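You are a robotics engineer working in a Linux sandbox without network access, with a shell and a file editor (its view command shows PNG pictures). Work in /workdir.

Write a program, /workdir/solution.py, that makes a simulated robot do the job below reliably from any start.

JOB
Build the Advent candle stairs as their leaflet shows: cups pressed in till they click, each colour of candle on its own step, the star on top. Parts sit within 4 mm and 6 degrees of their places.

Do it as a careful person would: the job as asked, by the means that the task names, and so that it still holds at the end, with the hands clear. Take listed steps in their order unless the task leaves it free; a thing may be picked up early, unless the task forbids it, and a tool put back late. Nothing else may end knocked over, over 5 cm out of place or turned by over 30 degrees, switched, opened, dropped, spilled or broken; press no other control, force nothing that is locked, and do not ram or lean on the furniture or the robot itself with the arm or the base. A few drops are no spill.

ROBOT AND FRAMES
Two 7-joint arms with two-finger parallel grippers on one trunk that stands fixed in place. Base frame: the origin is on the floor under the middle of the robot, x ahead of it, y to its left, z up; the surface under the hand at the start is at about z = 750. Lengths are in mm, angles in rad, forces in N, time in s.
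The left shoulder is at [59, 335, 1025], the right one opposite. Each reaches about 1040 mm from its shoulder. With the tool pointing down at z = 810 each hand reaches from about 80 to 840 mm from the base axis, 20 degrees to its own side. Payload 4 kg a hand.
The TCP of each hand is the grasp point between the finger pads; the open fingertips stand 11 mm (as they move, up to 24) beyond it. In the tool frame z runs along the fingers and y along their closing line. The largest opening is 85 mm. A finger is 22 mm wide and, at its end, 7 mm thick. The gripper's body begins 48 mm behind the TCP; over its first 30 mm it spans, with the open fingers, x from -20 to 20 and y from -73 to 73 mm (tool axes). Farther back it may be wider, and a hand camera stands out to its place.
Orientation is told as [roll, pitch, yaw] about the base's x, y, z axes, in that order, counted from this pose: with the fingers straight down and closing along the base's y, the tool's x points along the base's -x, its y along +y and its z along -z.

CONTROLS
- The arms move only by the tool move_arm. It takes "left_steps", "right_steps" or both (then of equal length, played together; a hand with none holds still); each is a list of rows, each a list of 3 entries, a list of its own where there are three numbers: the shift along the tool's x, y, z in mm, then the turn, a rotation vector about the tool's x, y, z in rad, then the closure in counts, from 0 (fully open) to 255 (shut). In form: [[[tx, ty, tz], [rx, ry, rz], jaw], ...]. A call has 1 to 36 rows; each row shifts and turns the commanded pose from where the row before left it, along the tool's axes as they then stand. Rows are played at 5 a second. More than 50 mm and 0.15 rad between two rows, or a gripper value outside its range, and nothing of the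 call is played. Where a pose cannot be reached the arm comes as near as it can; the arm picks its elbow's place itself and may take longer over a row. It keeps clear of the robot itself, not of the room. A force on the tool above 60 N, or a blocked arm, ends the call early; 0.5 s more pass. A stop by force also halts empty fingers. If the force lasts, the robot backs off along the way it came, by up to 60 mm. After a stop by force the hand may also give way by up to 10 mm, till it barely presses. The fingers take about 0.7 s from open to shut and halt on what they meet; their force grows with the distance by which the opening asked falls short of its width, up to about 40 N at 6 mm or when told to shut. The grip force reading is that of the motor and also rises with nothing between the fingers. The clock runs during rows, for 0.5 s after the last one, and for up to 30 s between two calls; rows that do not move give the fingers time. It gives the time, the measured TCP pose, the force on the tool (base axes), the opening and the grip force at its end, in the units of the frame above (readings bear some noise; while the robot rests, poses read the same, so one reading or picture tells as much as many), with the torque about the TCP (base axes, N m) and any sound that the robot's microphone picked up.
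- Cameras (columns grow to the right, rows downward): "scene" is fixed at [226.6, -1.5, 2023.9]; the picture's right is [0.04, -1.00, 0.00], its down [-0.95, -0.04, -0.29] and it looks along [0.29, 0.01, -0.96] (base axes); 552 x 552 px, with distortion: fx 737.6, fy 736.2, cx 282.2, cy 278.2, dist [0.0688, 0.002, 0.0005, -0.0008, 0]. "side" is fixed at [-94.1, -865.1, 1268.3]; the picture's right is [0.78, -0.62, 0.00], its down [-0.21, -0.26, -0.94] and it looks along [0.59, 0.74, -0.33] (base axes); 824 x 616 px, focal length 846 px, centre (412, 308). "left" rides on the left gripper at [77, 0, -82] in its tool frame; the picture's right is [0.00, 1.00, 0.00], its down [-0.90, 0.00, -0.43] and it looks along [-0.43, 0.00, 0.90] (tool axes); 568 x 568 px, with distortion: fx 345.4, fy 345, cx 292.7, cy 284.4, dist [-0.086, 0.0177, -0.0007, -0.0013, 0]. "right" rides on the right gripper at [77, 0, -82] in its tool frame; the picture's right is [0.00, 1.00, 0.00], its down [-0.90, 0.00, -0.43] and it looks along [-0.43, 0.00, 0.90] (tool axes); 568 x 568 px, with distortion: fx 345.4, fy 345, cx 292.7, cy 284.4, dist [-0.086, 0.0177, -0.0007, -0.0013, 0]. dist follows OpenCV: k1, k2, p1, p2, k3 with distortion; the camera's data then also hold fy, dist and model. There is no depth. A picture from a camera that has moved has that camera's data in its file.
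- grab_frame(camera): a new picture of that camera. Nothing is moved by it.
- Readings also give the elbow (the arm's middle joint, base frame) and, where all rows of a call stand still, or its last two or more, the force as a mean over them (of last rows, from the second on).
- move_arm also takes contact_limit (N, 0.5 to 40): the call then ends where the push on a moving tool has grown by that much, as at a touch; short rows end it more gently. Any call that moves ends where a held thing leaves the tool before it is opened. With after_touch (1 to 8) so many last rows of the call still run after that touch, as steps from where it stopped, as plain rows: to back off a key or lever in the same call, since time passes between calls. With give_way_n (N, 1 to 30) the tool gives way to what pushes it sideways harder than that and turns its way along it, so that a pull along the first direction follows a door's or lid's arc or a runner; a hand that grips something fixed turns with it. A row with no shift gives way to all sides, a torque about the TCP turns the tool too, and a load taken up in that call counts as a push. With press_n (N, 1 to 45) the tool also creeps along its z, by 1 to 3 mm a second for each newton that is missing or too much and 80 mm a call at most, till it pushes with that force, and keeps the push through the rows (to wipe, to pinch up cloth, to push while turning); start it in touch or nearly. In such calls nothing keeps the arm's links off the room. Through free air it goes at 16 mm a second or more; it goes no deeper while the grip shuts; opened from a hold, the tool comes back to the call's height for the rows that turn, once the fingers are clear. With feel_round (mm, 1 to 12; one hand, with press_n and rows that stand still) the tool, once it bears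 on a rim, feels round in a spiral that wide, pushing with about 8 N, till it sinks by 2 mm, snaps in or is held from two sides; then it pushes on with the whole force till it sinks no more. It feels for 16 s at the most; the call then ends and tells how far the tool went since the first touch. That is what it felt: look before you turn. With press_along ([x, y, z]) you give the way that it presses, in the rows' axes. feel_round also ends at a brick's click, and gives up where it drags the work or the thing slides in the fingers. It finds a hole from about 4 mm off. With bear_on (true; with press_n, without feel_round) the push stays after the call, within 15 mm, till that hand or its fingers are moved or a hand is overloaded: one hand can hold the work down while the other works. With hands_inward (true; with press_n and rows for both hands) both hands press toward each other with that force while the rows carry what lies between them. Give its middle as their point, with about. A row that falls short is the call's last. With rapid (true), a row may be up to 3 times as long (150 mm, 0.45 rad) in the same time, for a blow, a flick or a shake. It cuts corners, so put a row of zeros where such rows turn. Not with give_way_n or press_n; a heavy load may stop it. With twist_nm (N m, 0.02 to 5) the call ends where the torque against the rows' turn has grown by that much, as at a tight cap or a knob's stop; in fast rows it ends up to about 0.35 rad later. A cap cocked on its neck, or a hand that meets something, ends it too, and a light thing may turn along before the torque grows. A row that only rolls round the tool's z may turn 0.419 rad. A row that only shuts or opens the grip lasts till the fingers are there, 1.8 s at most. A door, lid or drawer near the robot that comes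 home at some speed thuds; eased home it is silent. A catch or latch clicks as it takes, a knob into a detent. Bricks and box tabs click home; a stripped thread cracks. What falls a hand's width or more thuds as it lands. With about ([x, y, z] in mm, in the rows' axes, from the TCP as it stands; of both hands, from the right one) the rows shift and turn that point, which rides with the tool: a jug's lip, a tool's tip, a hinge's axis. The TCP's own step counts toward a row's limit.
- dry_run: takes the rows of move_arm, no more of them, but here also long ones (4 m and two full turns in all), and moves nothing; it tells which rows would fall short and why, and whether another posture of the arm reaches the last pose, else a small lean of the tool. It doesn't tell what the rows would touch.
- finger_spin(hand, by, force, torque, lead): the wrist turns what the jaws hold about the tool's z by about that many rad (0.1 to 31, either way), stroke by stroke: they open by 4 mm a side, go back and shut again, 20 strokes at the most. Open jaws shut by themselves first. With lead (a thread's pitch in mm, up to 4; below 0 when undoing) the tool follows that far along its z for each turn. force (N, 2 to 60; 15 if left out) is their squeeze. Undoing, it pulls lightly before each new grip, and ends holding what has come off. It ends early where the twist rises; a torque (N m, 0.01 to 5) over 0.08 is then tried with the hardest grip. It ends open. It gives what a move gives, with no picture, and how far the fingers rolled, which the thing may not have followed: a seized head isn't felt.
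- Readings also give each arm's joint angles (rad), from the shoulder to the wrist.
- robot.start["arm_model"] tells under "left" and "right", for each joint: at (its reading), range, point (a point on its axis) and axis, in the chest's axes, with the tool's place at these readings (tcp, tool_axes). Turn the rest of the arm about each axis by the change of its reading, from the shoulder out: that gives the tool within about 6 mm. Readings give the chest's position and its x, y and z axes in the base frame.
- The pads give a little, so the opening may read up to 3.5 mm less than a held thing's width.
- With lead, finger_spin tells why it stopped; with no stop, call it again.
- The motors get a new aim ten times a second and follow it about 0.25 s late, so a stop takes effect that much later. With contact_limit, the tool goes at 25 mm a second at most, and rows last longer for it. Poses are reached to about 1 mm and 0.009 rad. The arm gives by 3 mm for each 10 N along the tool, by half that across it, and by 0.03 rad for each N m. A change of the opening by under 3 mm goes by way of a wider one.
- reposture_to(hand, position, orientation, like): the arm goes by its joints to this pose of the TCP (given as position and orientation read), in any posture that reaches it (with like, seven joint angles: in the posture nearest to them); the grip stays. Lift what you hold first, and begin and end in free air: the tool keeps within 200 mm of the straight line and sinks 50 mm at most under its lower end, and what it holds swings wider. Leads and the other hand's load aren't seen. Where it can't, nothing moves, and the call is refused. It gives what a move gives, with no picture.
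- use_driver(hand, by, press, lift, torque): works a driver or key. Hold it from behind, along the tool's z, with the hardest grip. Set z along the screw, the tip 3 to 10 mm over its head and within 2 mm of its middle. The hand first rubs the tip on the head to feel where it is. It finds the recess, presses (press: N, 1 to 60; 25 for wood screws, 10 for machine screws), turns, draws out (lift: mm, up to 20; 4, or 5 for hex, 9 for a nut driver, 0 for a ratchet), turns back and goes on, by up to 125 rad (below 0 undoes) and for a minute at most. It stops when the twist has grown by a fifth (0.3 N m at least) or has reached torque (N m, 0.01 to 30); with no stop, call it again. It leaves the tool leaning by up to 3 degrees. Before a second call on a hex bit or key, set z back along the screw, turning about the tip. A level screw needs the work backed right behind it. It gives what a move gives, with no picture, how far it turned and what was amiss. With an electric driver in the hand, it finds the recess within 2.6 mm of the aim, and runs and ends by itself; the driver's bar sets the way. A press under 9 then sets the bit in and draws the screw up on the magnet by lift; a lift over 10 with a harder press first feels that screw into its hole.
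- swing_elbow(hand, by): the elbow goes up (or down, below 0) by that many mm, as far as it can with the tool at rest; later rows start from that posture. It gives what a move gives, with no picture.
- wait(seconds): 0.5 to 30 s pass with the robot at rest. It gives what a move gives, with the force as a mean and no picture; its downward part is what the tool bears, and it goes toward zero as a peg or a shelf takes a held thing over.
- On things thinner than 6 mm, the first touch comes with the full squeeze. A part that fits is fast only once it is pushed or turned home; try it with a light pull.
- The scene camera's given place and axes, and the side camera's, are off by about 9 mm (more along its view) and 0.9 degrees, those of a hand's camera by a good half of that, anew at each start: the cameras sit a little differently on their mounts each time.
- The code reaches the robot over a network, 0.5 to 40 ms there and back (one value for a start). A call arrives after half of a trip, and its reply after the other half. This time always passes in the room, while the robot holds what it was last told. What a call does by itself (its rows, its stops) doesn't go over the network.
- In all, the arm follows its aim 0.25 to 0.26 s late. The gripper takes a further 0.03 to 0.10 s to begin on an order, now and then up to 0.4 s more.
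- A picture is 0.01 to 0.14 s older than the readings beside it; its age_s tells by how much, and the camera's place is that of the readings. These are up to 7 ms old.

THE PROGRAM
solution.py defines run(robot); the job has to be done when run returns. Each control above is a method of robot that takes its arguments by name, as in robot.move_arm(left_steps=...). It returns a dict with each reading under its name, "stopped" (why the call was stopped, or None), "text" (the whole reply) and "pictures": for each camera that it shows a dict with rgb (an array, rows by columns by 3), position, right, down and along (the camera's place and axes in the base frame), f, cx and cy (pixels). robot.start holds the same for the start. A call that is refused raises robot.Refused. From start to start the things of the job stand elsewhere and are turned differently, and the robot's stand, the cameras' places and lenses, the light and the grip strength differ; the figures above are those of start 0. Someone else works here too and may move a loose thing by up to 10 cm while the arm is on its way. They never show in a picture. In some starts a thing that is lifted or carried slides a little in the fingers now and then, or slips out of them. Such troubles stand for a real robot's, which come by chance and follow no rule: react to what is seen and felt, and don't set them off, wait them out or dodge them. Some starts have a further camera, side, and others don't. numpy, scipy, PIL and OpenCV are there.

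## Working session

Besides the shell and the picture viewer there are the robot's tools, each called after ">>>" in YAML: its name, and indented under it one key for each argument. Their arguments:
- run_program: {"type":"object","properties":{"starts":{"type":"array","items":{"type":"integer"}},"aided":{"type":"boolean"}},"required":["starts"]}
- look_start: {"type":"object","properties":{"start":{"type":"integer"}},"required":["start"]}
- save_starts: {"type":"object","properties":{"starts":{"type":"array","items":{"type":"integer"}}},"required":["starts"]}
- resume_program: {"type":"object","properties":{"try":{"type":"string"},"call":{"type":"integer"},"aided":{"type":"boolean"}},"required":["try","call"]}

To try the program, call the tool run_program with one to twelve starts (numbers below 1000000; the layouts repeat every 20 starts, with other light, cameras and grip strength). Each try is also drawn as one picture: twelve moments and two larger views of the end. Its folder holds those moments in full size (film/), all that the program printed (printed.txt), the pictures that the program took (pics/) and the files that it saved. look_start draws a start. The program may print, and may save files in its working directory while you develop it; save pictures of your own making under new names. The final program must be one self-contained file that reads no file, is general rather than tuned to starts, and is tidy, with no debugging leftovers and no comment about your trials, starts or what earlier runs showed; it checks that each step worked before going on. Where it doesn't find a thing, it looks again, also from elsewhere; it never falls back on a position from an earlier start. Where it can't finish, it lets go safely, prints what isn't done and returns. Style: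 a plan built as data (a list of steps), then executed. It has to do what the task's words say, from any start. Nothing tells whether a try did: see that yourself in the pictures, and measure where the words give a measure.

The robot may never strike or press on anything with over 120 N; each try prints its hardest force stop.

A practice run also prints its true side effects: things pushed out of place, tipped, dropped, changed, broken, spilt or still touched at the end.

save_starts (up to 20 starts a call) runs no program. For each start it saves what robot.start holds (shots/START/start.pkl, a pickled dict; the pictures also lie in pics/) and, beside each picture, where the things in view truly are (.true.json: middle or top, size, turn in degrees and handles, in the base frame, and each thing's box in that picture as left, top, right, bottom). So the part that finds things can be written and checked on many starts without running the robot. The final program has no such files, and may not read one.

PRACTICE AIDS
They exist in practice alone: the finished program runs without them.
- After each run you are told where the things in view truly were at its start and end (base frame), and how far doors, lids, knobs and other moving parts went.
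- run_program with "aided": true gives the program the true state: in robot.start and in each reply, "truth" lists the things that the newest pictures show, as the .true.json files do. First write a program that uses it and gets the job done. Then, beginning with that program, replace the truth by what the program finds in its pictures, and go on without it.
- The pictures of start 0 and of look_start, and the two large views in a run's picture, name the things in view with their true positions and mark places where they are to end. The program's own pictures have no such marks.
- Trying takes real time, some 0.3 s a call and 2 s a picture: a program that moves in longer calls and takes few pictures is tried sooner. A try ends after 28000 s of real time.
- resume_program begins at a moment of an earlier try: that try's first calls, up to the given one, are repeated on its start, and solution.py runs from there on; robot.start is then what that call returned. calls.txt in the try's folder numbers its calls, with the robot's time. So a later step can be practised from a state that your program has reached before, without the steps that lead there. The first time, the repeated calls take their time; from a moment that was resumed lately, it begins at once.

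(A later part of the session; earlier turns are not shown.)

```bash
cd /workdir; for s in 31 33 38; do echo == $s; grep -B5 -A4 "PRINT cup" runs/007_start$s/log.txt | cut -c1-330; done; echo == 32; grep -B22 -A14 "PRINT red" runs/007_start32/log.txt | cut -c1-200 | grep -v "^.\{9\}     cup"
```

```text
== 31
[ 165.6]    fingers 36 36.9 0.0
[ 167.9]   again #21 cup d[-0.72 -1.    0.05] ev 0.72 err [0.1  0.53 0.05] tilt 0.6/0 cpu 0.3
[ 174.8] PLAN cup at [299.64  11.8  768.  ] tilt 0 -> ('holder', 'cup', 2) left cost 8.6 w26/44 h27 lean 7 yaw 3.14->2.08 cpu 3.2
[ 180.6]   again #22 cup d[-0.36  0.03  0.  ] ev 0.70 err [-0.72  0.83  0.  ] tilt 0.0/0 cpu 0.2
[ 185.9]    feel 5.0 stop=False left [-1.13  0.83  0.35] F[-0.3, -0.4, 0.5] w43.7 
[ 185.9] PRINT cup on step 3: the cup is not where it was seen
[ 220.1] READ 6 views to #29 cpu 14.5 leaflets 3 {'holder': ([541.0, -15.0], 0.8), 'star block': ([428.0, -257.0], 0.81), 'candle block': ([435.0, 221.0], 0.77), 'cup block': ([360.0, -29.0], 0.77)}
[ 220.1]      cup ('holder', 0) t0 0.62; cup ('holder', 1) t0 0.65; yellow ('star block', 0) t1 0.78; star ('star block', 0) t0 0.72; blue ('candle block', 0) t1 0.75; red ('candle block', 1) t1 0.72; green ('candle block', 2) t0 0.69; cup [292.  63. 768.] t0 0.67; cup [361. 105. 766.] t47 0.62
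[ 220.1] PLAN cup at [292.36  62.56 768.  ] tilt 0 -> ('holder', 'cup', 2) left cost 8.5 w26/44 h27 lean 7 yaw -2.88->2.08 cpu 2.7
[ 244.2]   again #30 cup d[-0.58 -0.39  0.  ] ev 0.71 err [-1.22  0.17  0.  ] tilt 0.0/0 cpu 0.2
== 33
[ 174.5]    feel 5.0 stop=False left [ 2.09 -1.54  1.55] F[0.4, 0.6, -0.3] w43.9 
[ 174.5]   again #23 cup d[-0.29 -0.59  0.  ] ev 0.64 err [-0.2   0.51  0.  ] tilt 0.0/0 cpu 0.1
[ 175.6]    settle [-0.31  0.27 -0.34]
[ 177.1]    fingers 0 25.3 25.1
[ 177.1]    move_arm ['stopped in row 9 (right hand): the held thing left the tool; the commanded pose is now the measured one']
[ 179.3] PRINT cup on step 3: the cup has slipped out of the right hand
[ 209.8] READ 6 views to #29 cpu 18.5 leaflets 3 {'holder': ([526.0, -17.0], 0.72), 'star block': ([509.0, -213.0], 0.78), 'candle block': ([506.0, 223.0], 0.73), 'cup block': ([388.0, -48.0], 0.82)}
[ 209.8]      cup ('holder', 0) t0 0.54; cup ('holder', 1) t0 0.54; yellow ('star block', 0) t0 0.70; star ('star block', 0) t1 0.67; green ('candle block', 0) t0 0.64; red ('candle block', 1) t0 0.63; blue ('candle block', 2) t0 0.64; cup [ 491. -327.  768.] t0 0.56
[ 209.8] PLAN cup at [ 490.96 -326.58  768.  ] tilt 0 -> ('holder', 'cup', 2) right cost 8.3 w26/44 h25 lean 0 yaw 1.57->1.54 cpu 4.4
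[ 242.2]   again #30 cup d[ 0.79 -0.46  0.  ] ev 0.57 err [ 0.75 -0.04  0.  ] tilt 0.0/0 cpu 0.1
== 38
[ 204.6]    feel 5.0 stop=False left [0.72 0.73 0.15] F[-0.5, -0.1, -1.4] w44.0 
[ 204.6]   again #28 cup d[ 0.62 -0.59  0.73] ev 0.50 err [-0.85 -0.72  0.14] tilt 47.0/47 cpu 0.1
[ 208.5]    settle [ 0.17  0.42 -0.23]
[ 210.2]    fingers 0 25.4 38.8
[ 210.2]    move_arm ['heard: thud', 'stopped in row 11 (left hand): the held thing left the tool; the commanded pose is now the measured one']
[ 213.3] PRINT cup on step 4: the cup has slipped out of the left hand
[ 243.8] READ 6 views to #34 cpu 10.2 leaflets 2 {'holder': ([548.0, 5.0], 0.71), 'star block': ([560.0, -237.0], 0.73), 'candle block': ([363.0, 226.0], 0.78), 'cup block': ([364.0, 48.0], 0.69)}
[ 243.8]      cup ('holder', 0) t0 0.50; cup ('holder', 1) t0 0.51; cup ('holder', 2) t0 0.49; yellow ('star block', 0) t1 0.70; star ('star block', 0) t1 0.66; blue ('candle block', 0) t1 0.61; red ('candle block', 1) t1 0.60; green ('candle block', 2) t0 0.63; cup [ 307. -156.  768.] t107 0.56
[ 243.8] PLAN cup at [ 307.39 -155.69  767.73] tilt 107 -> ('cup block', 'cup', 3) left cost 35.7 w26/44 h29 lean 82 yaw 1.33->-2.90 cpu 0.7
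[ 259.7]   again #35 cup d[-1.3   0.49  0.  ] ev 0.58 err [-0.57  0.72 -0.27] tilt 107.1/106 cpu 0.2
== 32
[ 280.1]    feel 4.0 stop=False left [ 0.3  -0.5  -0.35] F[0.7, -0.4, -1.0] w20.0 bottom [554.15 -88.46 778.35]
[ 282.5]    feel 8.0 stop=True left [-0.7   0.7  -6.65] F[0.3, 0.8, 0.5] w20.0 bottom [554.85 -89.16 774.25]
[ 284.2]   load #36 d[0. 0. 0.] r[0. 0. 0.] sup 0.41 err [-0.26  0.   -4.15] tilt 0.1/1 | seat d[-0.1  -0.06  0.  ] sup 0.73 cpu 0.3
[ 288.2]    settle [-0.15 -0.25 -0.25]
[ 292.1]    feel 4.0 stop=False left [-0.2  -0.2  -0.35] F[-0.7, -1.8, 0.0] w20.0 bottom [554.74 -88.44 778.35]
[ 294.4]    feel 8.0 stop=True left [-0.5   0.1  -6.75] F[-1.2, 0.6, 0.5] w20.0 bottom [555.18 -88.37 774.35]
[ 296.2]   load #37 d[0. 0. 0.] r[0. 0. 0.] sup 0.50 err [-0.18  0.04 -3.45] tilt 0.2/1 | seat d[-0.04  0.07  0.  ] sup 0.74 cpu 0.3
[ 298.4]    settle [-0.12  0.32 -0.35]
[ 300.9]    feel 4.0 stop=True left [  0.5    0.   -12.95] F[-0.3, -0.2, 0.2] w20.0 bottom [555.3  -88.99 790.95]
[ 304.8]    feel 8.0 stop=True left [-0.6  -0.4  -7.05] F[-1.1, -1.1, -0.2] w20.0 bottom [555.88 -88.67 774.65]
[ 306.6]   load #38 d[0. 0. 0.] r[0. 0. 0.] sup 0.52 err [-0.18 -0.16 -3.35] tilt 0.2/1 | seat d[ 0.07 -0.02  0.  ] sup 0.73 cpu 0.3
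[ 310.6]    settle [ 0.65  1.   -0.45]
[ 314.5]    feel 4.0 stop=False left [-1.4  -0.3   1.85] F[2.9, 1.6, 0.9] w20.0 bottom [554.31 -89.3  776.15]
[ 316.5]    feel 8.0 stop=True left [ 0.  -0.1 -8.6] F[1.0, 1.1, 1.3] w20.0 bottom [554.44 -89.38 774.36]
[ 318.2]   load #39 d[0. 0. 0.] r[0. 0. 0.] sup 0.46 err [ 0.52  0.33 -3.24] tilt 0.3/1 | seat d[0.17 0.   0.  ] sup 0.73 cpu 0.3
[ 319.5]    settle [ 0.25 -0.1  -0.66]
[ 323.4]    feel 4.0 stop=False left [-0.5   0.4   0.84] F[-0.8, -2.2, -0.4] w20.0 bottom [554.95 -88.18 777.16]
[ 325.4]    feel 8.0 stop=True left [-0.3  0.2 -7.6] F[-0.3, -0.8, 1.1] w20.0 bottom [555.15 -88.52 774.36]
[ 327.1]   load #40 d[0. 0. 0.] r[0. 0. 0.] sup 0.45 err [-0.3  -0.51 -3.84] tilt 0.3/1 | seat d[-0.27 -0.02  0.  ] sup 0.74 cpu 0.3
[ 328.3]    settle [-0.25 -0.38  0.06]
[ 332.3]    feel 4.0 stop=False left [ 0.2  -0.5  -0.34] F[-0.2, 0.0, -1.0] w20.0 bottom [554.39 -89.2  778.34]
[ 334.5]    feel 8.0 stop=True left [ 0.2  -0.1  -6.94] F[-0.7, -0.4, 1.1] w20.0 bottom [554.4  -89.29 774.55]
[ 336.2] PRINT red candle on step 1: the candle does not go into the holder
[ 370.9] READ 6 views to #46 cpu 4.0 leaflets 2 {'holder': ([545.0, 7.0], 0.74), 'star block': ([515.0, -209.0], 0.8), 'candle block': ([492.0, 254.0], 0.75), 'cup block': ([384.0, 44.0], 0.85)}
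[ 370.9] PLACING ('holder', 'candle', 0) cpu 0.1
[ 379.9]   load #47 d[ 0.07 -0.43 -4.2 ] r[ 0.25 -0.67  0.01] sup 0.67 err [ 0.14 -0.61  0.72] tilt 0.6/1 | seat d[ 0.01 -0.08  0.  ] sup 0.82 cpu 0.3
[ 384.4]    feel 5.0 stop=False left [ 0.6  -1.37  3.56] F[0.3, -0.1, -0.5] w19.8 bottom [553.89 -87.2  800.44]
[ 384.4]   load #48 d[0. 0. 0.] r[0. 0. 0.] sup 0.52 err [-0.28 -0.3   0.44] tilt 0.2/0 | seat d[0.28 0.13 0.  ] sup 0.77 cpu 0.2
[ 385.6]    settle [ 0.01 -0.26 -0.33]
[ 389.5]    feel 4.0 stop=False left [ 0.4   0.3  -1.23] F[-0.1, 0.0, -0.5] w19.8 bottom [554.19 -88.43 779.23]
[ 391.2]    feel 8.0 stop=True left [  0.1    0.2  -11.13] F[0.4, 0.5, 0.4] w19.8 bottom [554.14 -88.77 778.73]
[ 393.0]    fingers 30 30.4 0.1
[ 395.1]   again #49 candle d[-0.49  0.15 -0.01] ev 0.70 err [ 0.39 -0.63 -0.01] tilt 0.5/0 cpu 0.3
[ 404.0] PLAN yellow at [ 552.65 -222.65  807.83] tilt 1 -> ('holder', 'candle', 1) right cost 7.6 w20/36 h70 lean 7 yaw -2.20->-1.99 cpu 4.5
[ 408.4]   again #50 candle d[-0.79 -0.53 -0.02] ev 0.66 err [-0.79 -0.09 -0.19] tilt 0.4/0 cpu 0.2
[ 412.9]    feel 5.0 stop=False left [ 1.29 -1.06  1.03] F[0.6, -0.6, 0.9] w36.9 
```

```bash
cd /workdir; grep -A12 "PLAN red" runs/007_start32/log.txt | cut -c1-200; echo; awk '/PRINT cup/{f=1} f' runs/007_start33/log.txt | grep -v "fingers\|settle" | sed -n '12,32p' | cut -c1-250; echo;  awk '/PRINT cup/{f=1} f' runs/007_start38/log.txt | sed -n '5,34p' | cut -c1-200
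```

```text
[ 247.4] PLAN red at [491.57 254.56 807.81] tilt 1 -> ('holder', 'candle', 0) left cost 7.5 w20/36 h70 lean 7 yaw 3.04->2.98 cpu 5.6
[ 256.4]   again #32 candle d[-0.28 -1.2  -0.04] ev 0.70 err [-0.16 -1.08 -0.23] tilt 0.2/0 cpu 0.2
[ 260.2]    feel 5.0 stop=False left [1.8  0.31 1.09] F[0.5, -0.4, -0.4] w36.2 
[ 260.2]   again #33 candle d[0.44 0.11 0.01] ev 0.67 err [-0.18 -0.9  -0.23] tilt 0.3/0 cpu 0.2
[ 263.2]    settle [0.29 0.46 0.39]
[ 264.9]    fingers 0 20.0 19.6
[ 270.6]   load #34 d[-0.56  0.55 -0.29] r[-0.26 -0.45 -0.01] sup 0.63 err [-0.88 -0.58 -0.62] tilt 0.9/1 | seat d[-0.2  -0.03  0.  ] sup 0.77 cpu 0.4
[ 274.9]    feel 5.0 stop=False left [-1.57 -0.22  0.01] F[-0.2, -0.8, -0.4] w20.0 bottom [556.02 -89.09 803.99]
[ 274.9]   load #35 d[-0.24  0.27  3.44] r[-0.29 -0.18 -0.01] sup 0.55 err [-0.66 -0.02 -3.45] tilt 0.4/1 | seat d[0.19 0.34 0.  ] sup 0.73 cpu 0.3
[ 276.2]    settle [ 0.05  0.2  -0.05]
[ 280.1]    feel 4.0 stop=False left [ 0.3  -0.5  -0.35] F[0.7, -0.4, -1.0] w20.0 bottom [554.15 -88.46 778.35]
[ 282.5]    feel 8.0 stop=True left [-0.7   0.7  -6.65] F[0.3, 0.8, 0.5] w20.0 bottom [554.85 -89.16 774.25]
[ 284.2]   load #36 d[0. 0. 0.] r[0. 0. 0.] sup 0.41 err [-0.26  0.   -4.15] tilt 0.1/1 | seat d[-0.1  -0.06  0.  ] sup 0.73 cpu 0.3

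[ 265.9]    move_arm ['heard: snap']
[ 268.9]    feel 16.0 stop=True left [  0.1   0.2 -15.8] F[-0.4, 0.6, 0.9] w25.4 bottom [527.   -16.84 785.  ]
[ 272.6]   again #34 cup d[ 0.03 -0.04  0.02] ev 0.63 err [-0.07 -0.5   0.02] tilt 0.3/0 cpu 0.3
[ 306.8] READ 6 views to #40 cpu 13.8 leaflets 3 {'holder': ([526.0, -17.0], 0.73), 'star block': ([509.0, -212.0], 0.76), 'candle block': ([506.0, 223.0], 0.73), 'cup block': ([388.0, -48.0], 0.81)}
[ 306.8]      cup ('holder', 0) t0 0.53; cup ('holder', 1) t0 0.53; cup ('holder', 2) t0 0.54; yellow ('star block', 0) t0 0.70; star ('star block', 0) t1 0.66; green ('candle block', 0) t1 0.67; red ('candle block', 1) t0 0.63; blue ('candle block',
[ 353.8] READ 14 views to #48 cpu 18.0 leaflets 3 {'holder': ([527.0, -17.0], 0.74), 'star block': ([509.0, -212.0], 0.75), 'candle block': ([506.0, 223.0], 0.72), 'cup block': ([388.0, -48.0], 0.82)}
[ 353.8]      cup ('holder', 0) t0 0.56; cup ('holder', 1) t0 0.55; cup ('holder', 2) t0 0.55; yellow ('star block', 0) t0 0.69; star ('star block', 0) t0 0.65; green ('candle block', 0) t1 0.68; red ('candle block', 1) t1 0.62; blue ('candle block',
[ 353.8] PLAN cup at [ 662.07 -271.6   766.14] tilt 47 -> ('holder', 'cup', 3) right cost 15.2 w26/44 h31 lean 45 yaw 2.74->-1.60 cpu 0.6
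[ 379.5]   again #49 cup d[ 0.56  0.06 -1.46] ev 0.59 err [-0.4   0.39 -1.32] tilt 47.0/47 cpu 0.2
[ 385.0]    feel 5.0 stop=False left [-1.61 -0.28 -0.56] F[0.0, -0.4, -0.4] w44.1 
[ 385.0]   again #50 cup d[-0.26  0.09  0.73] ev 0.60 err [-0.62  0.58 -0.59] tilt 47.0/47 cpu 0.2
[ 398.4]   load #51 d[-0.16 -0.43 -0.62] r[-0.13  0.08 -0.03] sup 0.53 err [-0.19 -0.51 -0.26] tilt 0.3/1 | seat d[-0.25 -0.4   0.  ] sup 0.68 cpu 0.3
[ 402.1]    feel 5.0 stop=False left [1.12 0.52 0.92] F[-0.6, -0.4, -1.4] w25.2 bottom [511.4  -64.17 815.04]
[ 402.1]   load #52 d[0. 0. 0.] r[-0.  0. -0.] sup 0.47 err [-0.66 -1.11  0.04] tilt 0.3/1 | seat d[-0.35  0.04  0.  ] sup 0.66 cpu 0.3
[ 406.4]    feel 4.0 stop=True left [ 0.4   0.7  -7.16] F[0.3, 0.5, -2.7] w25.2 bottom [511.99 -63.82 805.16]
[ 406.4]    move_arm ['heard: snap']
[ 409.4]    feel 16.0 stop=True left [ -0.2   -0.1  -16.66] F[-0.2, 0.4, 0.6] w25.2 bottom [512.2  -63.43 797.94]
[ 413.1]   again #53 cup d[ 0.48 -0.42  0.01] ev 0.59 err [-0.51 -0.86  0.01] tilt 0.1/0 cpu 0.2
[ 419.2] PLAN red at [504.74 223.14 807.75] tilt 1 -> ('holder', 'candle', 0) left cost 7.0 w20/36 h70 lean 7 yaw 2.96->2.85 cpu 2.6
[ 424.8]   again #54 candle d[-0.04 -0.54 -0.02] ev 0.66 err [-0.93 -0.34 -0.28] tilt 0.9/0 cpu 0.2
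[ 428.7]    feel 5.0 stop=False left [1.64 0.98 1.45] F[-0.2, -0.7, -1.2] w36.7 

[ 259.7]   again #35 cup d[-1.3   0.49  0.  ] ev 0.58 err [-0.57  0.72 -0.27] tilt 107.1/106 cpu 0.2
[ 265.7]    feel 5.0 stop=False left [-0.51  1.28  0.49] F[0.2, 0.3, 0.2] w43.6 
[ 265.7]   again #36 cup d[ 0.16 -0.62  0.96] ev 0.53 err [-0.6   0.14  0.68] tilt 107.1/106 cpu 0.1
[ 266.8]    settle [ 0.44  0.35 -0.36]
[ 268.5]    fingers 0 25.1 38.8
[ 280.3]   load #37 d[-0.42 -0.21 -0.45] r[-0.   -0.12 -0.01] sup 0.46 err [-1.1  -0.36 -0.58] tilt 0.3/0 | seat d[-1.21 -0.11  0.  ] sup 0.62 cpu 0.2
[ 285.4]    feel 5.0 stop=False left [ 0.27 -0.55  0.03] F[-0.1, 0.3, -0.3] w25.1 bottom [364.2  126.75 777.81]
[ 285.4]   load #38 d[0. 0. 0.] r[0. 0. 0.] sup 0.21 err [-1.62 -0.23 -0.19] tilt 0.6/0 | seat d[-0.32  0.88  0.  ] sup 0.52 cpu 0.2
[ 286.6]    settle [-0.07  0.42  0.2 ]
[ 289.3]    feel 4.0 stop=False left [ 0.1 -0.3 -0.2] F[1.5, -1.7, -0.1] w25.1 bottom [364.61 126.83 760.26]
[ 290.6]    feel 8.0 stop=True left [ -0.2   -0.2  -10.36] F[0.4, -0.3, 1.0] w25.1 bottom [364.68 127.02 759.9 ]
[ 292.1]    fingers 36 36.2 0.1
[ 294.6]   again #39 cup d[-0.21 -0.15 -0.  ] ev 0.64 err [-1.92 -0.12 -0.  ] tilt 0.6/0 cpu 0.2
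[ 294.6] PLAN cup at [364.08 126.88 778.  ] tilt 1 -> ('holder', 'cup', 3) left cost 9.9 w26/44 h25 lean 0 yaw 1.81->1.78 cpu 4.5
[ 309.1]   again #40 cup d[1.28 0.44 0.  ] ev 0.57 err [-0.62  0.18  0.  ] tilt 0.8/0 cpu 0.2
[ 314.0]    feel 5.0 stop=False left [ 1.18 -0.49 -0.29] F[-0.6, 0.7, 0.4] w43.5 
[ 314.0]   again #41 cup d[-0.56  0.78  0.1 ] ev 0.56 err [-1.02  0.9   0.1 ] tilt 0.9/0 cpu 0.2
[ 316.1]    settle [-0.02  0.03  0.21]
[ 317.9]    fingers 0 25.3 38.3
[ 323.1]   load #42 d[-0.22  0.46 -0.34] r[ 0.04 -0.39 -0.  ] sup 0.41 err [-0.33  1.32 -0.76] tilt 0.3/0 | seat d[-0.42  0.29  0.  ] sup 0.64 cpu 0.4
[ 327.1]    feel 5.0 stop=False left [0.3  0.65 1.56] F[0.3, -0.4, -1.4] w24.7 bottom [557.63 -41.71 814.44]
[ 327.1]   load #43 d[0. 0. 0.] r[0. 0. 0.] sup 0.36 err [-0.33  1.22 -0.56] tilt 0.3/0 | seat d[-0.29 -0.07  0.  ] sup 0.57 cpu 0.4
[ 329.3]    settle [ 0.16 -0.48 -0.44]
[ 331.6]    feel 4.0 stop=True left [-0.4  -0.2  -6.94] F[1.8, -1.4, -0.9] w24.7 bottom [557.9  -40.62 804.94]
[ 331.6]    move_arm ['heard: snap']
[ 334.9]    feel 16.0 stop=True left [  0.1    0.1  -16.24] F[0.6, -0.1, 0.6] w24.7 bottom [557.87 -40.67 797.44]
[ 336.4]    fingers 36 36.5 0.1
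[ 338.6]   again #44 cup d[ 0.19 -0.37  0.02] ev 0.59 err [-1.06  0.25  0.02] tilt 0.3/0 cpu 0.3
[ 338.6] PLAN red at [362.32 225.5  807.88] tilt 1 -> ('holder', 'candle', 0) left cost 6.3 w20/36 h70 lean 0 yaw -3.03->-2.93 cpu 2.1
[ 344.7]   again #45 candle d[-0.08 -0.71 -0.02] ev 0.59 err [-1.62  0.56 -0.14] tilt 0.3/0 cpu 0.1
```

```bash
cd /workdir; ls; ls runs my src; wc -l src/*; cat my/build.sh; cat src/a_geom.py
```

```text
__pycache__
my
pics
runs
shots
solution.py
src
start0
my:
base.py
build.sh
cal.pkl
dev.py
ed.py
mont.py
off.py
scenes0.png
scenes1.png
scenes2.png
scenes3.png
scenes4.png
sheet.py
t.png
t.py
t2.png
t2.py

runs:
002_start0
003_start0
004_start1
004_start2
004_start3
004_start4
004_start5
004_start6
005_start20
006_start20
007_start31
007_start32
007_start33
007_start38

src:
a_geom.py
b_view.py
c_find.py
d_scene.py
e_arm.py
f_plan.py
g_job.py
  338 src/a_geom.py
  270 src/b_view.py
  263 src/c_find.py
  107 src/d_scene.py
  153 src/e_arm.py
  155 src/f_plan.py
  397 src/g_job.py
 1683 total
#!/bin/bash
cd /workdir
if [ "$1" = final ]; then cat src/*.py > solution.py; else cat src/*.py my/dev.py ${@:2} > solution.py; fi
python3 -m py_compile solution.py && wc -l solution.py
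"""Builds the Advent candle stairs: four cups, four coloured candles, then the star.

Everything is located with the hand cameras, by fitting known shapes to the edges in the
pictures. Lengths are in mm, angles in rad, and a pose is a 4 x 4 matrix in the base frame.
"""
import copy
import itertools
from collections import Counter, namedtuple
from functools import cached_property, lru_cache

import cv2
import numpy as np
from scipy.optimize import least_squares
from scipy.spatial import ConvexHull
from scipy.spatial.transform import Rotation

# The leaflet's steps in their order: (part, colour, step of the holder counted from the lowest).
PLAN = [
    ("cup", None, 0),
    ("cup", None, 1),
    ("cup", None, 2),
    ("cup", None, 3),
    ("candle", "red", 0),
    ("candle", "yellow", 1),
    ("candle", "green", 2),
    ("candle", "blue", 3),
    ("star", None, 4),
]

TABLE = 750.0
UP = np.array([0.0, 0.0, 1.0])


# ---------------------------------------------------------------- poses

def turn(vector):
    return cv2.Rodrigues(np.asarray(vector, float))[0]


def turn_vector(matrix):
    return Rotation.from_matrix(matrix).as_rotvec()


def pose(place=(0, 0, 0), axes=None):
    result = np.eye(4)
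    result[:3, 3] = place
    if axes is not None:
        result[:3, :3] = axes
    return result


def upright(x, y, yaw=0.0, z=TABLE):
    return pose((x, y, z), turn([0, 0, yaw]))


def inverse(frame):
    return pose(-frame[:3, :3].T @ frame[:3, 3], frame[:3, :3].T)


def apply(frame, points):
    return np.asarray(points, float) @ frame[:3, :3].T + frame[:3, 3]


def shifted(frame, shift):
    return pose(frame[:3, 3] + shift, frame[:3, :3])


def nudged(frame, change, pivot=(0, 0, 0)):
    """The frame shifted by change[:3] and turned by change[3:] about pivot, in its parent's axes."""
    spin, centre = turn(change[3:]), apply(frame, pivot)
    return pose(centre + change[:3] + spin @ (frame[:3, 3] - centre), spin @ frame[:3, :3])


def unit(vectors):
    vectors = np.asarray(vectors, float)
    return vectors / (np.linalg.norm(vectors, axis=-1, keepdims=True) + 1e-12)


def angle(a, b):
    return float(np.arccos(np.clip(unit(a) @ unit(b), -1, 1)))


def swing(a, b):
    """The smallest turn that takes direction a to direction b, as a rotation vector."""
    return unit(np.cross(a, b)) * angle(a, b)


def yaw_of(frame):
    return float(np.arctan2(frame[1, 0], frame[0, 0]))


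def wrapped(value):
    return (value + np.pi) % (2 * np.pi) - np.pi


# ---------------------------------------------------------------- shapes

def box(xs, ys, zs):
    return np.array(list(itertools.product(xs, ys, zs)), float)


def ring(radius, z, count=16, x=0.0):
    around = np.arange(count) * 2 * np.pi / count
    return np.c_[x + radius * np.cos(around), radius * np.sin(around), np.full(count, float(z))]


def lathe(*profile):
    return np.vstack([ring(radius, z) for radius, z in profile])


def rectangle(x, length, width, z):
    return np.array([[x + a * length / 2, b * width / 2, z] for a, b in ((-1, -1), (1, -1), (1, 1), (-1, 1))])


def line(a, b, spacing):
    """Points along an edge, each followed by the edge's direction; the corners are left out."""
    length = np.linalg.norm(b - a)
    count = max(1, round(length / spacing))
    margin = min(0.25, 1.5 / length)
    share = margin + (1 - 2 * margin) * (np.arange(count)[:, None] + 0.5) / count
    return np.c_[a + share * (b - a), np.tile(unit(b - a), (count, 1))]


def outline(corners, spacing):
    return np.vstack([line(a, b, spacing) for a, b in zip(corners, np.roll(corners, -1, 0))])


def prism(bottom, top, spacing):
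    sides = [line(a, b, spacing) for a, b in zip(bottom, top)]
    return np.vstack([outline(bottom, spacing), outline(top, spacing)] + sides)


def circle(radius, z, count, x=0.0):
    points = ring(radius, z, count, x)
    return np.c_[points, unit(np.cross(UP, points - [x, 0, z]))]


class Shape:
    """A union of convex solids, with its sharp edges and the (radius, z) profiles of its round faces."""

    def __init__(self, solids, edges=(), profiles=()):
        self.solids = solids
        self.planes = [np.unique(ConvexHull(solid).equations.round(5), axis=0) for solid in solids]
        self.edges = np.vstack(edges) if len(edges) else np.zeros((0, 6))
        corners = np.vstack(solids)
        self.middle = (corners.min(0) + corners.max(0)) / 2
        self.radius = np.linalg.norm(corners - self.middle, axis=1).max()
        flanks, bends = [np.zeros((0, 3))], [np.zeros((0, 8))]
        for profile in profiles:
            slopes = [(r1 - r0) / (z1 - z0) for (r0, z0), (r1, z1) in zip(profile, profile[1:])]
            for start, end, slope in zip(profile, profile[1:], slopes):
                points = line(np.r_[start, 0.0], np.r_[end, 0.0], 2.0)
                flanks.append(np.c_[points[:, :2], np.full(len(points), slope)])
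            for (radius, z), below, above in zip(profile[1:], slopes, slopes[1:]):
                bends.append(np.c_[circle(radius, z, 32), np.tile([below, above], (32, 1))])
        self.flanks, self.bends = np.vstack(flanks), np.vstack(bends)

    def contour(self, eye):
        """Edge points and directions, with the limbs of the round faces as seen from eye."""
        rays = eye - self.bends[:, :3]
        facing = (rays[:, :2] * unit(self.bends[:, :2])).sum(1)[:, None] - self.bends[:, 6:] * rays[:, 2:]
        parts = [self.edges, self.bends[facing.prod(1) < 0, :6]]
        radius, z, slope = self.flanks.T
        cosine = (radius + slope * (eye[2] - z)) / (np.hypot(eye[0], eye[1]) + 1e-9)
        radius, z, slope, cosine = (values[np.abs(cosine) < 0.98] for values in (radius, z, slope, cosine))
        for side in (-1, 1):
            around = np.arctan2(eye[1], eye[0]) + side * np.arccos(cosine)
            points = np.c_[radius * np.cos(around), radius * np.sin(around), z]
            normals = np.c_[np.cos(around), np.sin(around), -slope]
            parts.append(np.c_[points, unit(np.cross(normals, eye - points))])
        return np.vstack(parts)

    def hides(self, points, eye, grown):
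        """Which of the points the shape, grown by that much, covers when seen from eye."""
        hidden = np.zeros(len(points), bool)
        for planes in self.planes:
            near = points @ planes[:, :3].T + planes[:, 3] - grown
            far = planes[:, :3] @ eye + planes[:, 3] - grown
            with np.errstate(divide="ignore", invalid="ignore"):
                crossing = near / (near - far)
            enter = np.where(near > 0, np.where(far > 0, np.inf, crossing), 0).max(1)
            leave = np.where((near <= 0) & (far > 0), crossing, 1).min(1)
            hidden |= enter < leave
        return hidden

    def distance(self, points):
        """A lower bound of each point's distance from the shape, below zero inside it."""
        return np.min([(points @ planes[:, :3].T + planes[:, 3]).max(1) for planes in self.planes], 0)


def block_shape(length, width, height, marks):
    bottom, top = rectangle(0, length, width, 0), rectangle(0, length, width, height)
    return Shape([np.vstack([bottom, top])], [prism(bottom, top, 5)] + marks)


STEPS = [(48.0 * (index - 2), 24.0 + 12 * index) for index in range(5)]


def holder_shape():
    solids, edges = [], [outline(rectangle(0, 240, 64, 0), 6)]
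    for index, (x, z) in enumerate(STEPS):
        solids.append(box((x - 24, 120), (-32, 32), (0, z)))
        edges.append(outline(rectangle(x, 48, 64, z), 3))
        edges.append(circle(6.7, z, 12, x) if index < 4 else outline(rectangle(x, 22.4, 14.4, z), 4))
    return Shape(solids, edges)


def star_shape():
    around = np.arange(10) * np.pi / 5
    reach = np.where(np.arange(10) % 2, 14.0, 30.0)
    tips = np.c_[reach * np.sin(around), 58 + reach * np.cos(around)]
    stem = np.array([[10, 39.7], [10, 0], [-10, 0], [-10, 39.7]])
    rim = np.vstack([tips[:5], stem, tips[6:]])

    def face(flat, y):
        return np.c_[flat[:, 0], np.full(len(flat), y), flat[:, 1]]

    pieces = [tips[[k, (k + 1) % 10, (k + 5) % 10, k - 1]] for k in range(0, 10, 2)]
    pieces += [tips[1::2], np.array([[10, 50], [10, 0], [-10, 0], [-10, 50]])]
    return Shape([np.vstack([face(piece, -6), face(piece, 6)]) for piece in pieces],
                 [prism(face(rim, -6), face(rim, 6), 2.5)])


def leaflet_shape():
    face = np.array([[-210, 0, 0], [210, 0, 0], [210, 134, 265], [-210, 134, 265]], float)
    return Shape([np.vstack([face, box((-210, 210), (193,), (0,))])], [outline(face, 8)])


WAX = [(10, 0), (10, 84), (9.5, 88), (8, 92), (5.5, 96), (2, 100)]
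SHAPES = {
    "holder": holder_shape(),
    "cup block": block_shape(216, 56, 22, [circle(6.8, 22, 12, x) for x in (-78, -26, 26, 78)]),
    "candle block": block_shape(170, 60, 30, []),
    "star block": block_shape(140, 72, 30, [circle(11.5, 30, 16, 40), outline(rectangle(-40, 14, 22, 30), 4)]),
    "leaflet": leaflet_shape(),
    "cup": Shape([lathe((5, 0), (5, 13)), lathe((13, 12), (19, 14.7), (19, 16.2)), lathe((13, 14), (13, 36))],
                 [circle(5, 0, 12), circle(19, 16.2, 48), circle(19, 14.7, 24), circle(13, 16.5, 24),
                  circle(13, 36, 48), circle(11.4, 36, 32)],
                 [[(5, 0), (5, 12)], [(13, 16), (13, 36)]]),
    "candle": Shape([lathe(*WAX)], [circle(10, 0, 40)], [WAX]),
    "star": star_shape(),
}


def fingertip(opening):
    """How far the fingertips stand beyond the TCP."""
    return 24.0 - 13.0 * ((opening / 2 - 5) / 37.7) ** 2


def gripper_solids(opening, tip):
    """The fingers, their links and the palm, in the tool frame."""
    half = opening / 2
    solids = [box((-17, 17), (-22, 22), (-80, -54)), lathe((39, -72), (39, -140))]
    for side in (-1, 1):
        def link(*sections):
            return np.vstack([box((-x, x), (side * y0, side * y1), (z,)) for x, y0, y1, z in sections])
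        solids.append(link((11, half, half + 7, tip), (11, half, half + 7, tip - 38)))
        solids.append(link((8, half + 6, half + 13, tip - 12), (9, half + 2, half + 17, tip - 38)))
        solids.append(link((12, half + 1, half + 17, tip - 36), (16, half + 1, half + 31, tip - 50)))
        solids.append(link((20, half + 1, half + 31, tip - 50), (20, 5, 68, -80), (20, 5, 68, -95)))
    return solids


@lru_cache(maxsize=None)
def gripper_in_view(opening):
    """The gripper as it hides things from its camera; the bevelled fingertips hide a little less."""
    return Shape(gripper_solids(opening, fingertip(opening) - 3))


def skin(solids, spacing):
    """Points spread over the surfaces of convex solids."""
    points = []
    for solid in solids:
        for corners in solid[ConvexHull(solid).simplices]:
            count = int(np.linalg.norm(corners - np.roll(corners, 1, 0), axis=1).max() / spacing) + 1
            shares = [(a, b, count - a - b) for a in range(count + 1) for b in range(count + 1 - a)]
            points.append(np.array(shares) / count @ corners)
    points = np.vstack(solids + points)
    return points[np.unique((points / spacing).round(), axis=0, return_index=True)[1]]


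@lru_cache(maxsize=None)
def hand_skin(*openings):
    """Points on the gripper at these openings, on its camera and on the wrist, in the tool frame."""
    grippers = [gripper_solids(opening, fingertip(opening)) for opening in openings]
    fingers = [solid for solids in grippers for solid in solids[2::4]]
    camera, housing = box((40, 112), (-22, 22), (-128, -70)), box((0, 90), (-50, 50), (-190, -140))
    wrist = lathe((48, -140), (50, -360))
    return np.vstack([skin(fingers, 5), skin(grippers[-1] + [camera], 11), skin([housing, wrist], 20)])


@lru_cache(maxsize=None)
def part_skin(kind):
    return skin(SHAPES[kind].solids, 6)


class Thing:
    """A shape at a pose; seat names the socket that a part stands in."""

    def __init__(self, kind, frame, colour=None, seat=None, shape=None):
        self.kind, self.pose, self.colour, self.seat = kind, frame, colour, seat
        self.shape = shape or SHAPES[kind]

    @property
    def middle(self):
        return apply(self.pose, self.shape.middle)

    @property
    def tilt(self):
        return angle(self.pose[:3, 2], UP)

    def at(self, frame):
        return Thing(self.kind, frame, self.colour, self.seat, self.shape)

    def distance(self, points):
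        return self.shape.distance(apply(inverse(self.pose), points))


# A place for a part: the part's pose in it, in the fixture's frame, and how deep it sits.
Socket = namedtuple("Socket", "fixture kind index place depth")
SOCKETS = (
    [Socket("holder", "cup", i, (x, 0, z - 12, 0), 12) for i, (x, z) in enumerate(STEPS[:4])]
    + [Socket("holder", "candle", i, (x, 0, z + 4, 0), 20) for i, (x, z) in enumerate(STEPS[:4])]
    + [Socket("holder", "star", 4, (96, 0, 56, 0), 16)]
    + [Socket("cup block", "cup", i, (52 * i - 78, 0, 10, 0), 12) for i in range(4)]
    + [Socket("candle block", "candle", i, (55 * i - 55, 0, 8, 0), 22) for i in range(3)]
    + [Socket("star block", "candle", 0, (40, 0, 8, 0), 22)]
    + [Socket("star block", "star", 0, (-40, 0, 14, np.pi / 2), 16)]
)


def holder_socket(kind, index):
    return next(socket for socket in SOCKETS if socket[:3] == ("holder", kind, index))


def seated_pose(socket, fixture):
    x, y, z, yaw = socket.place
    return fixture.pose @ upright(x, y, yaw, z)
```

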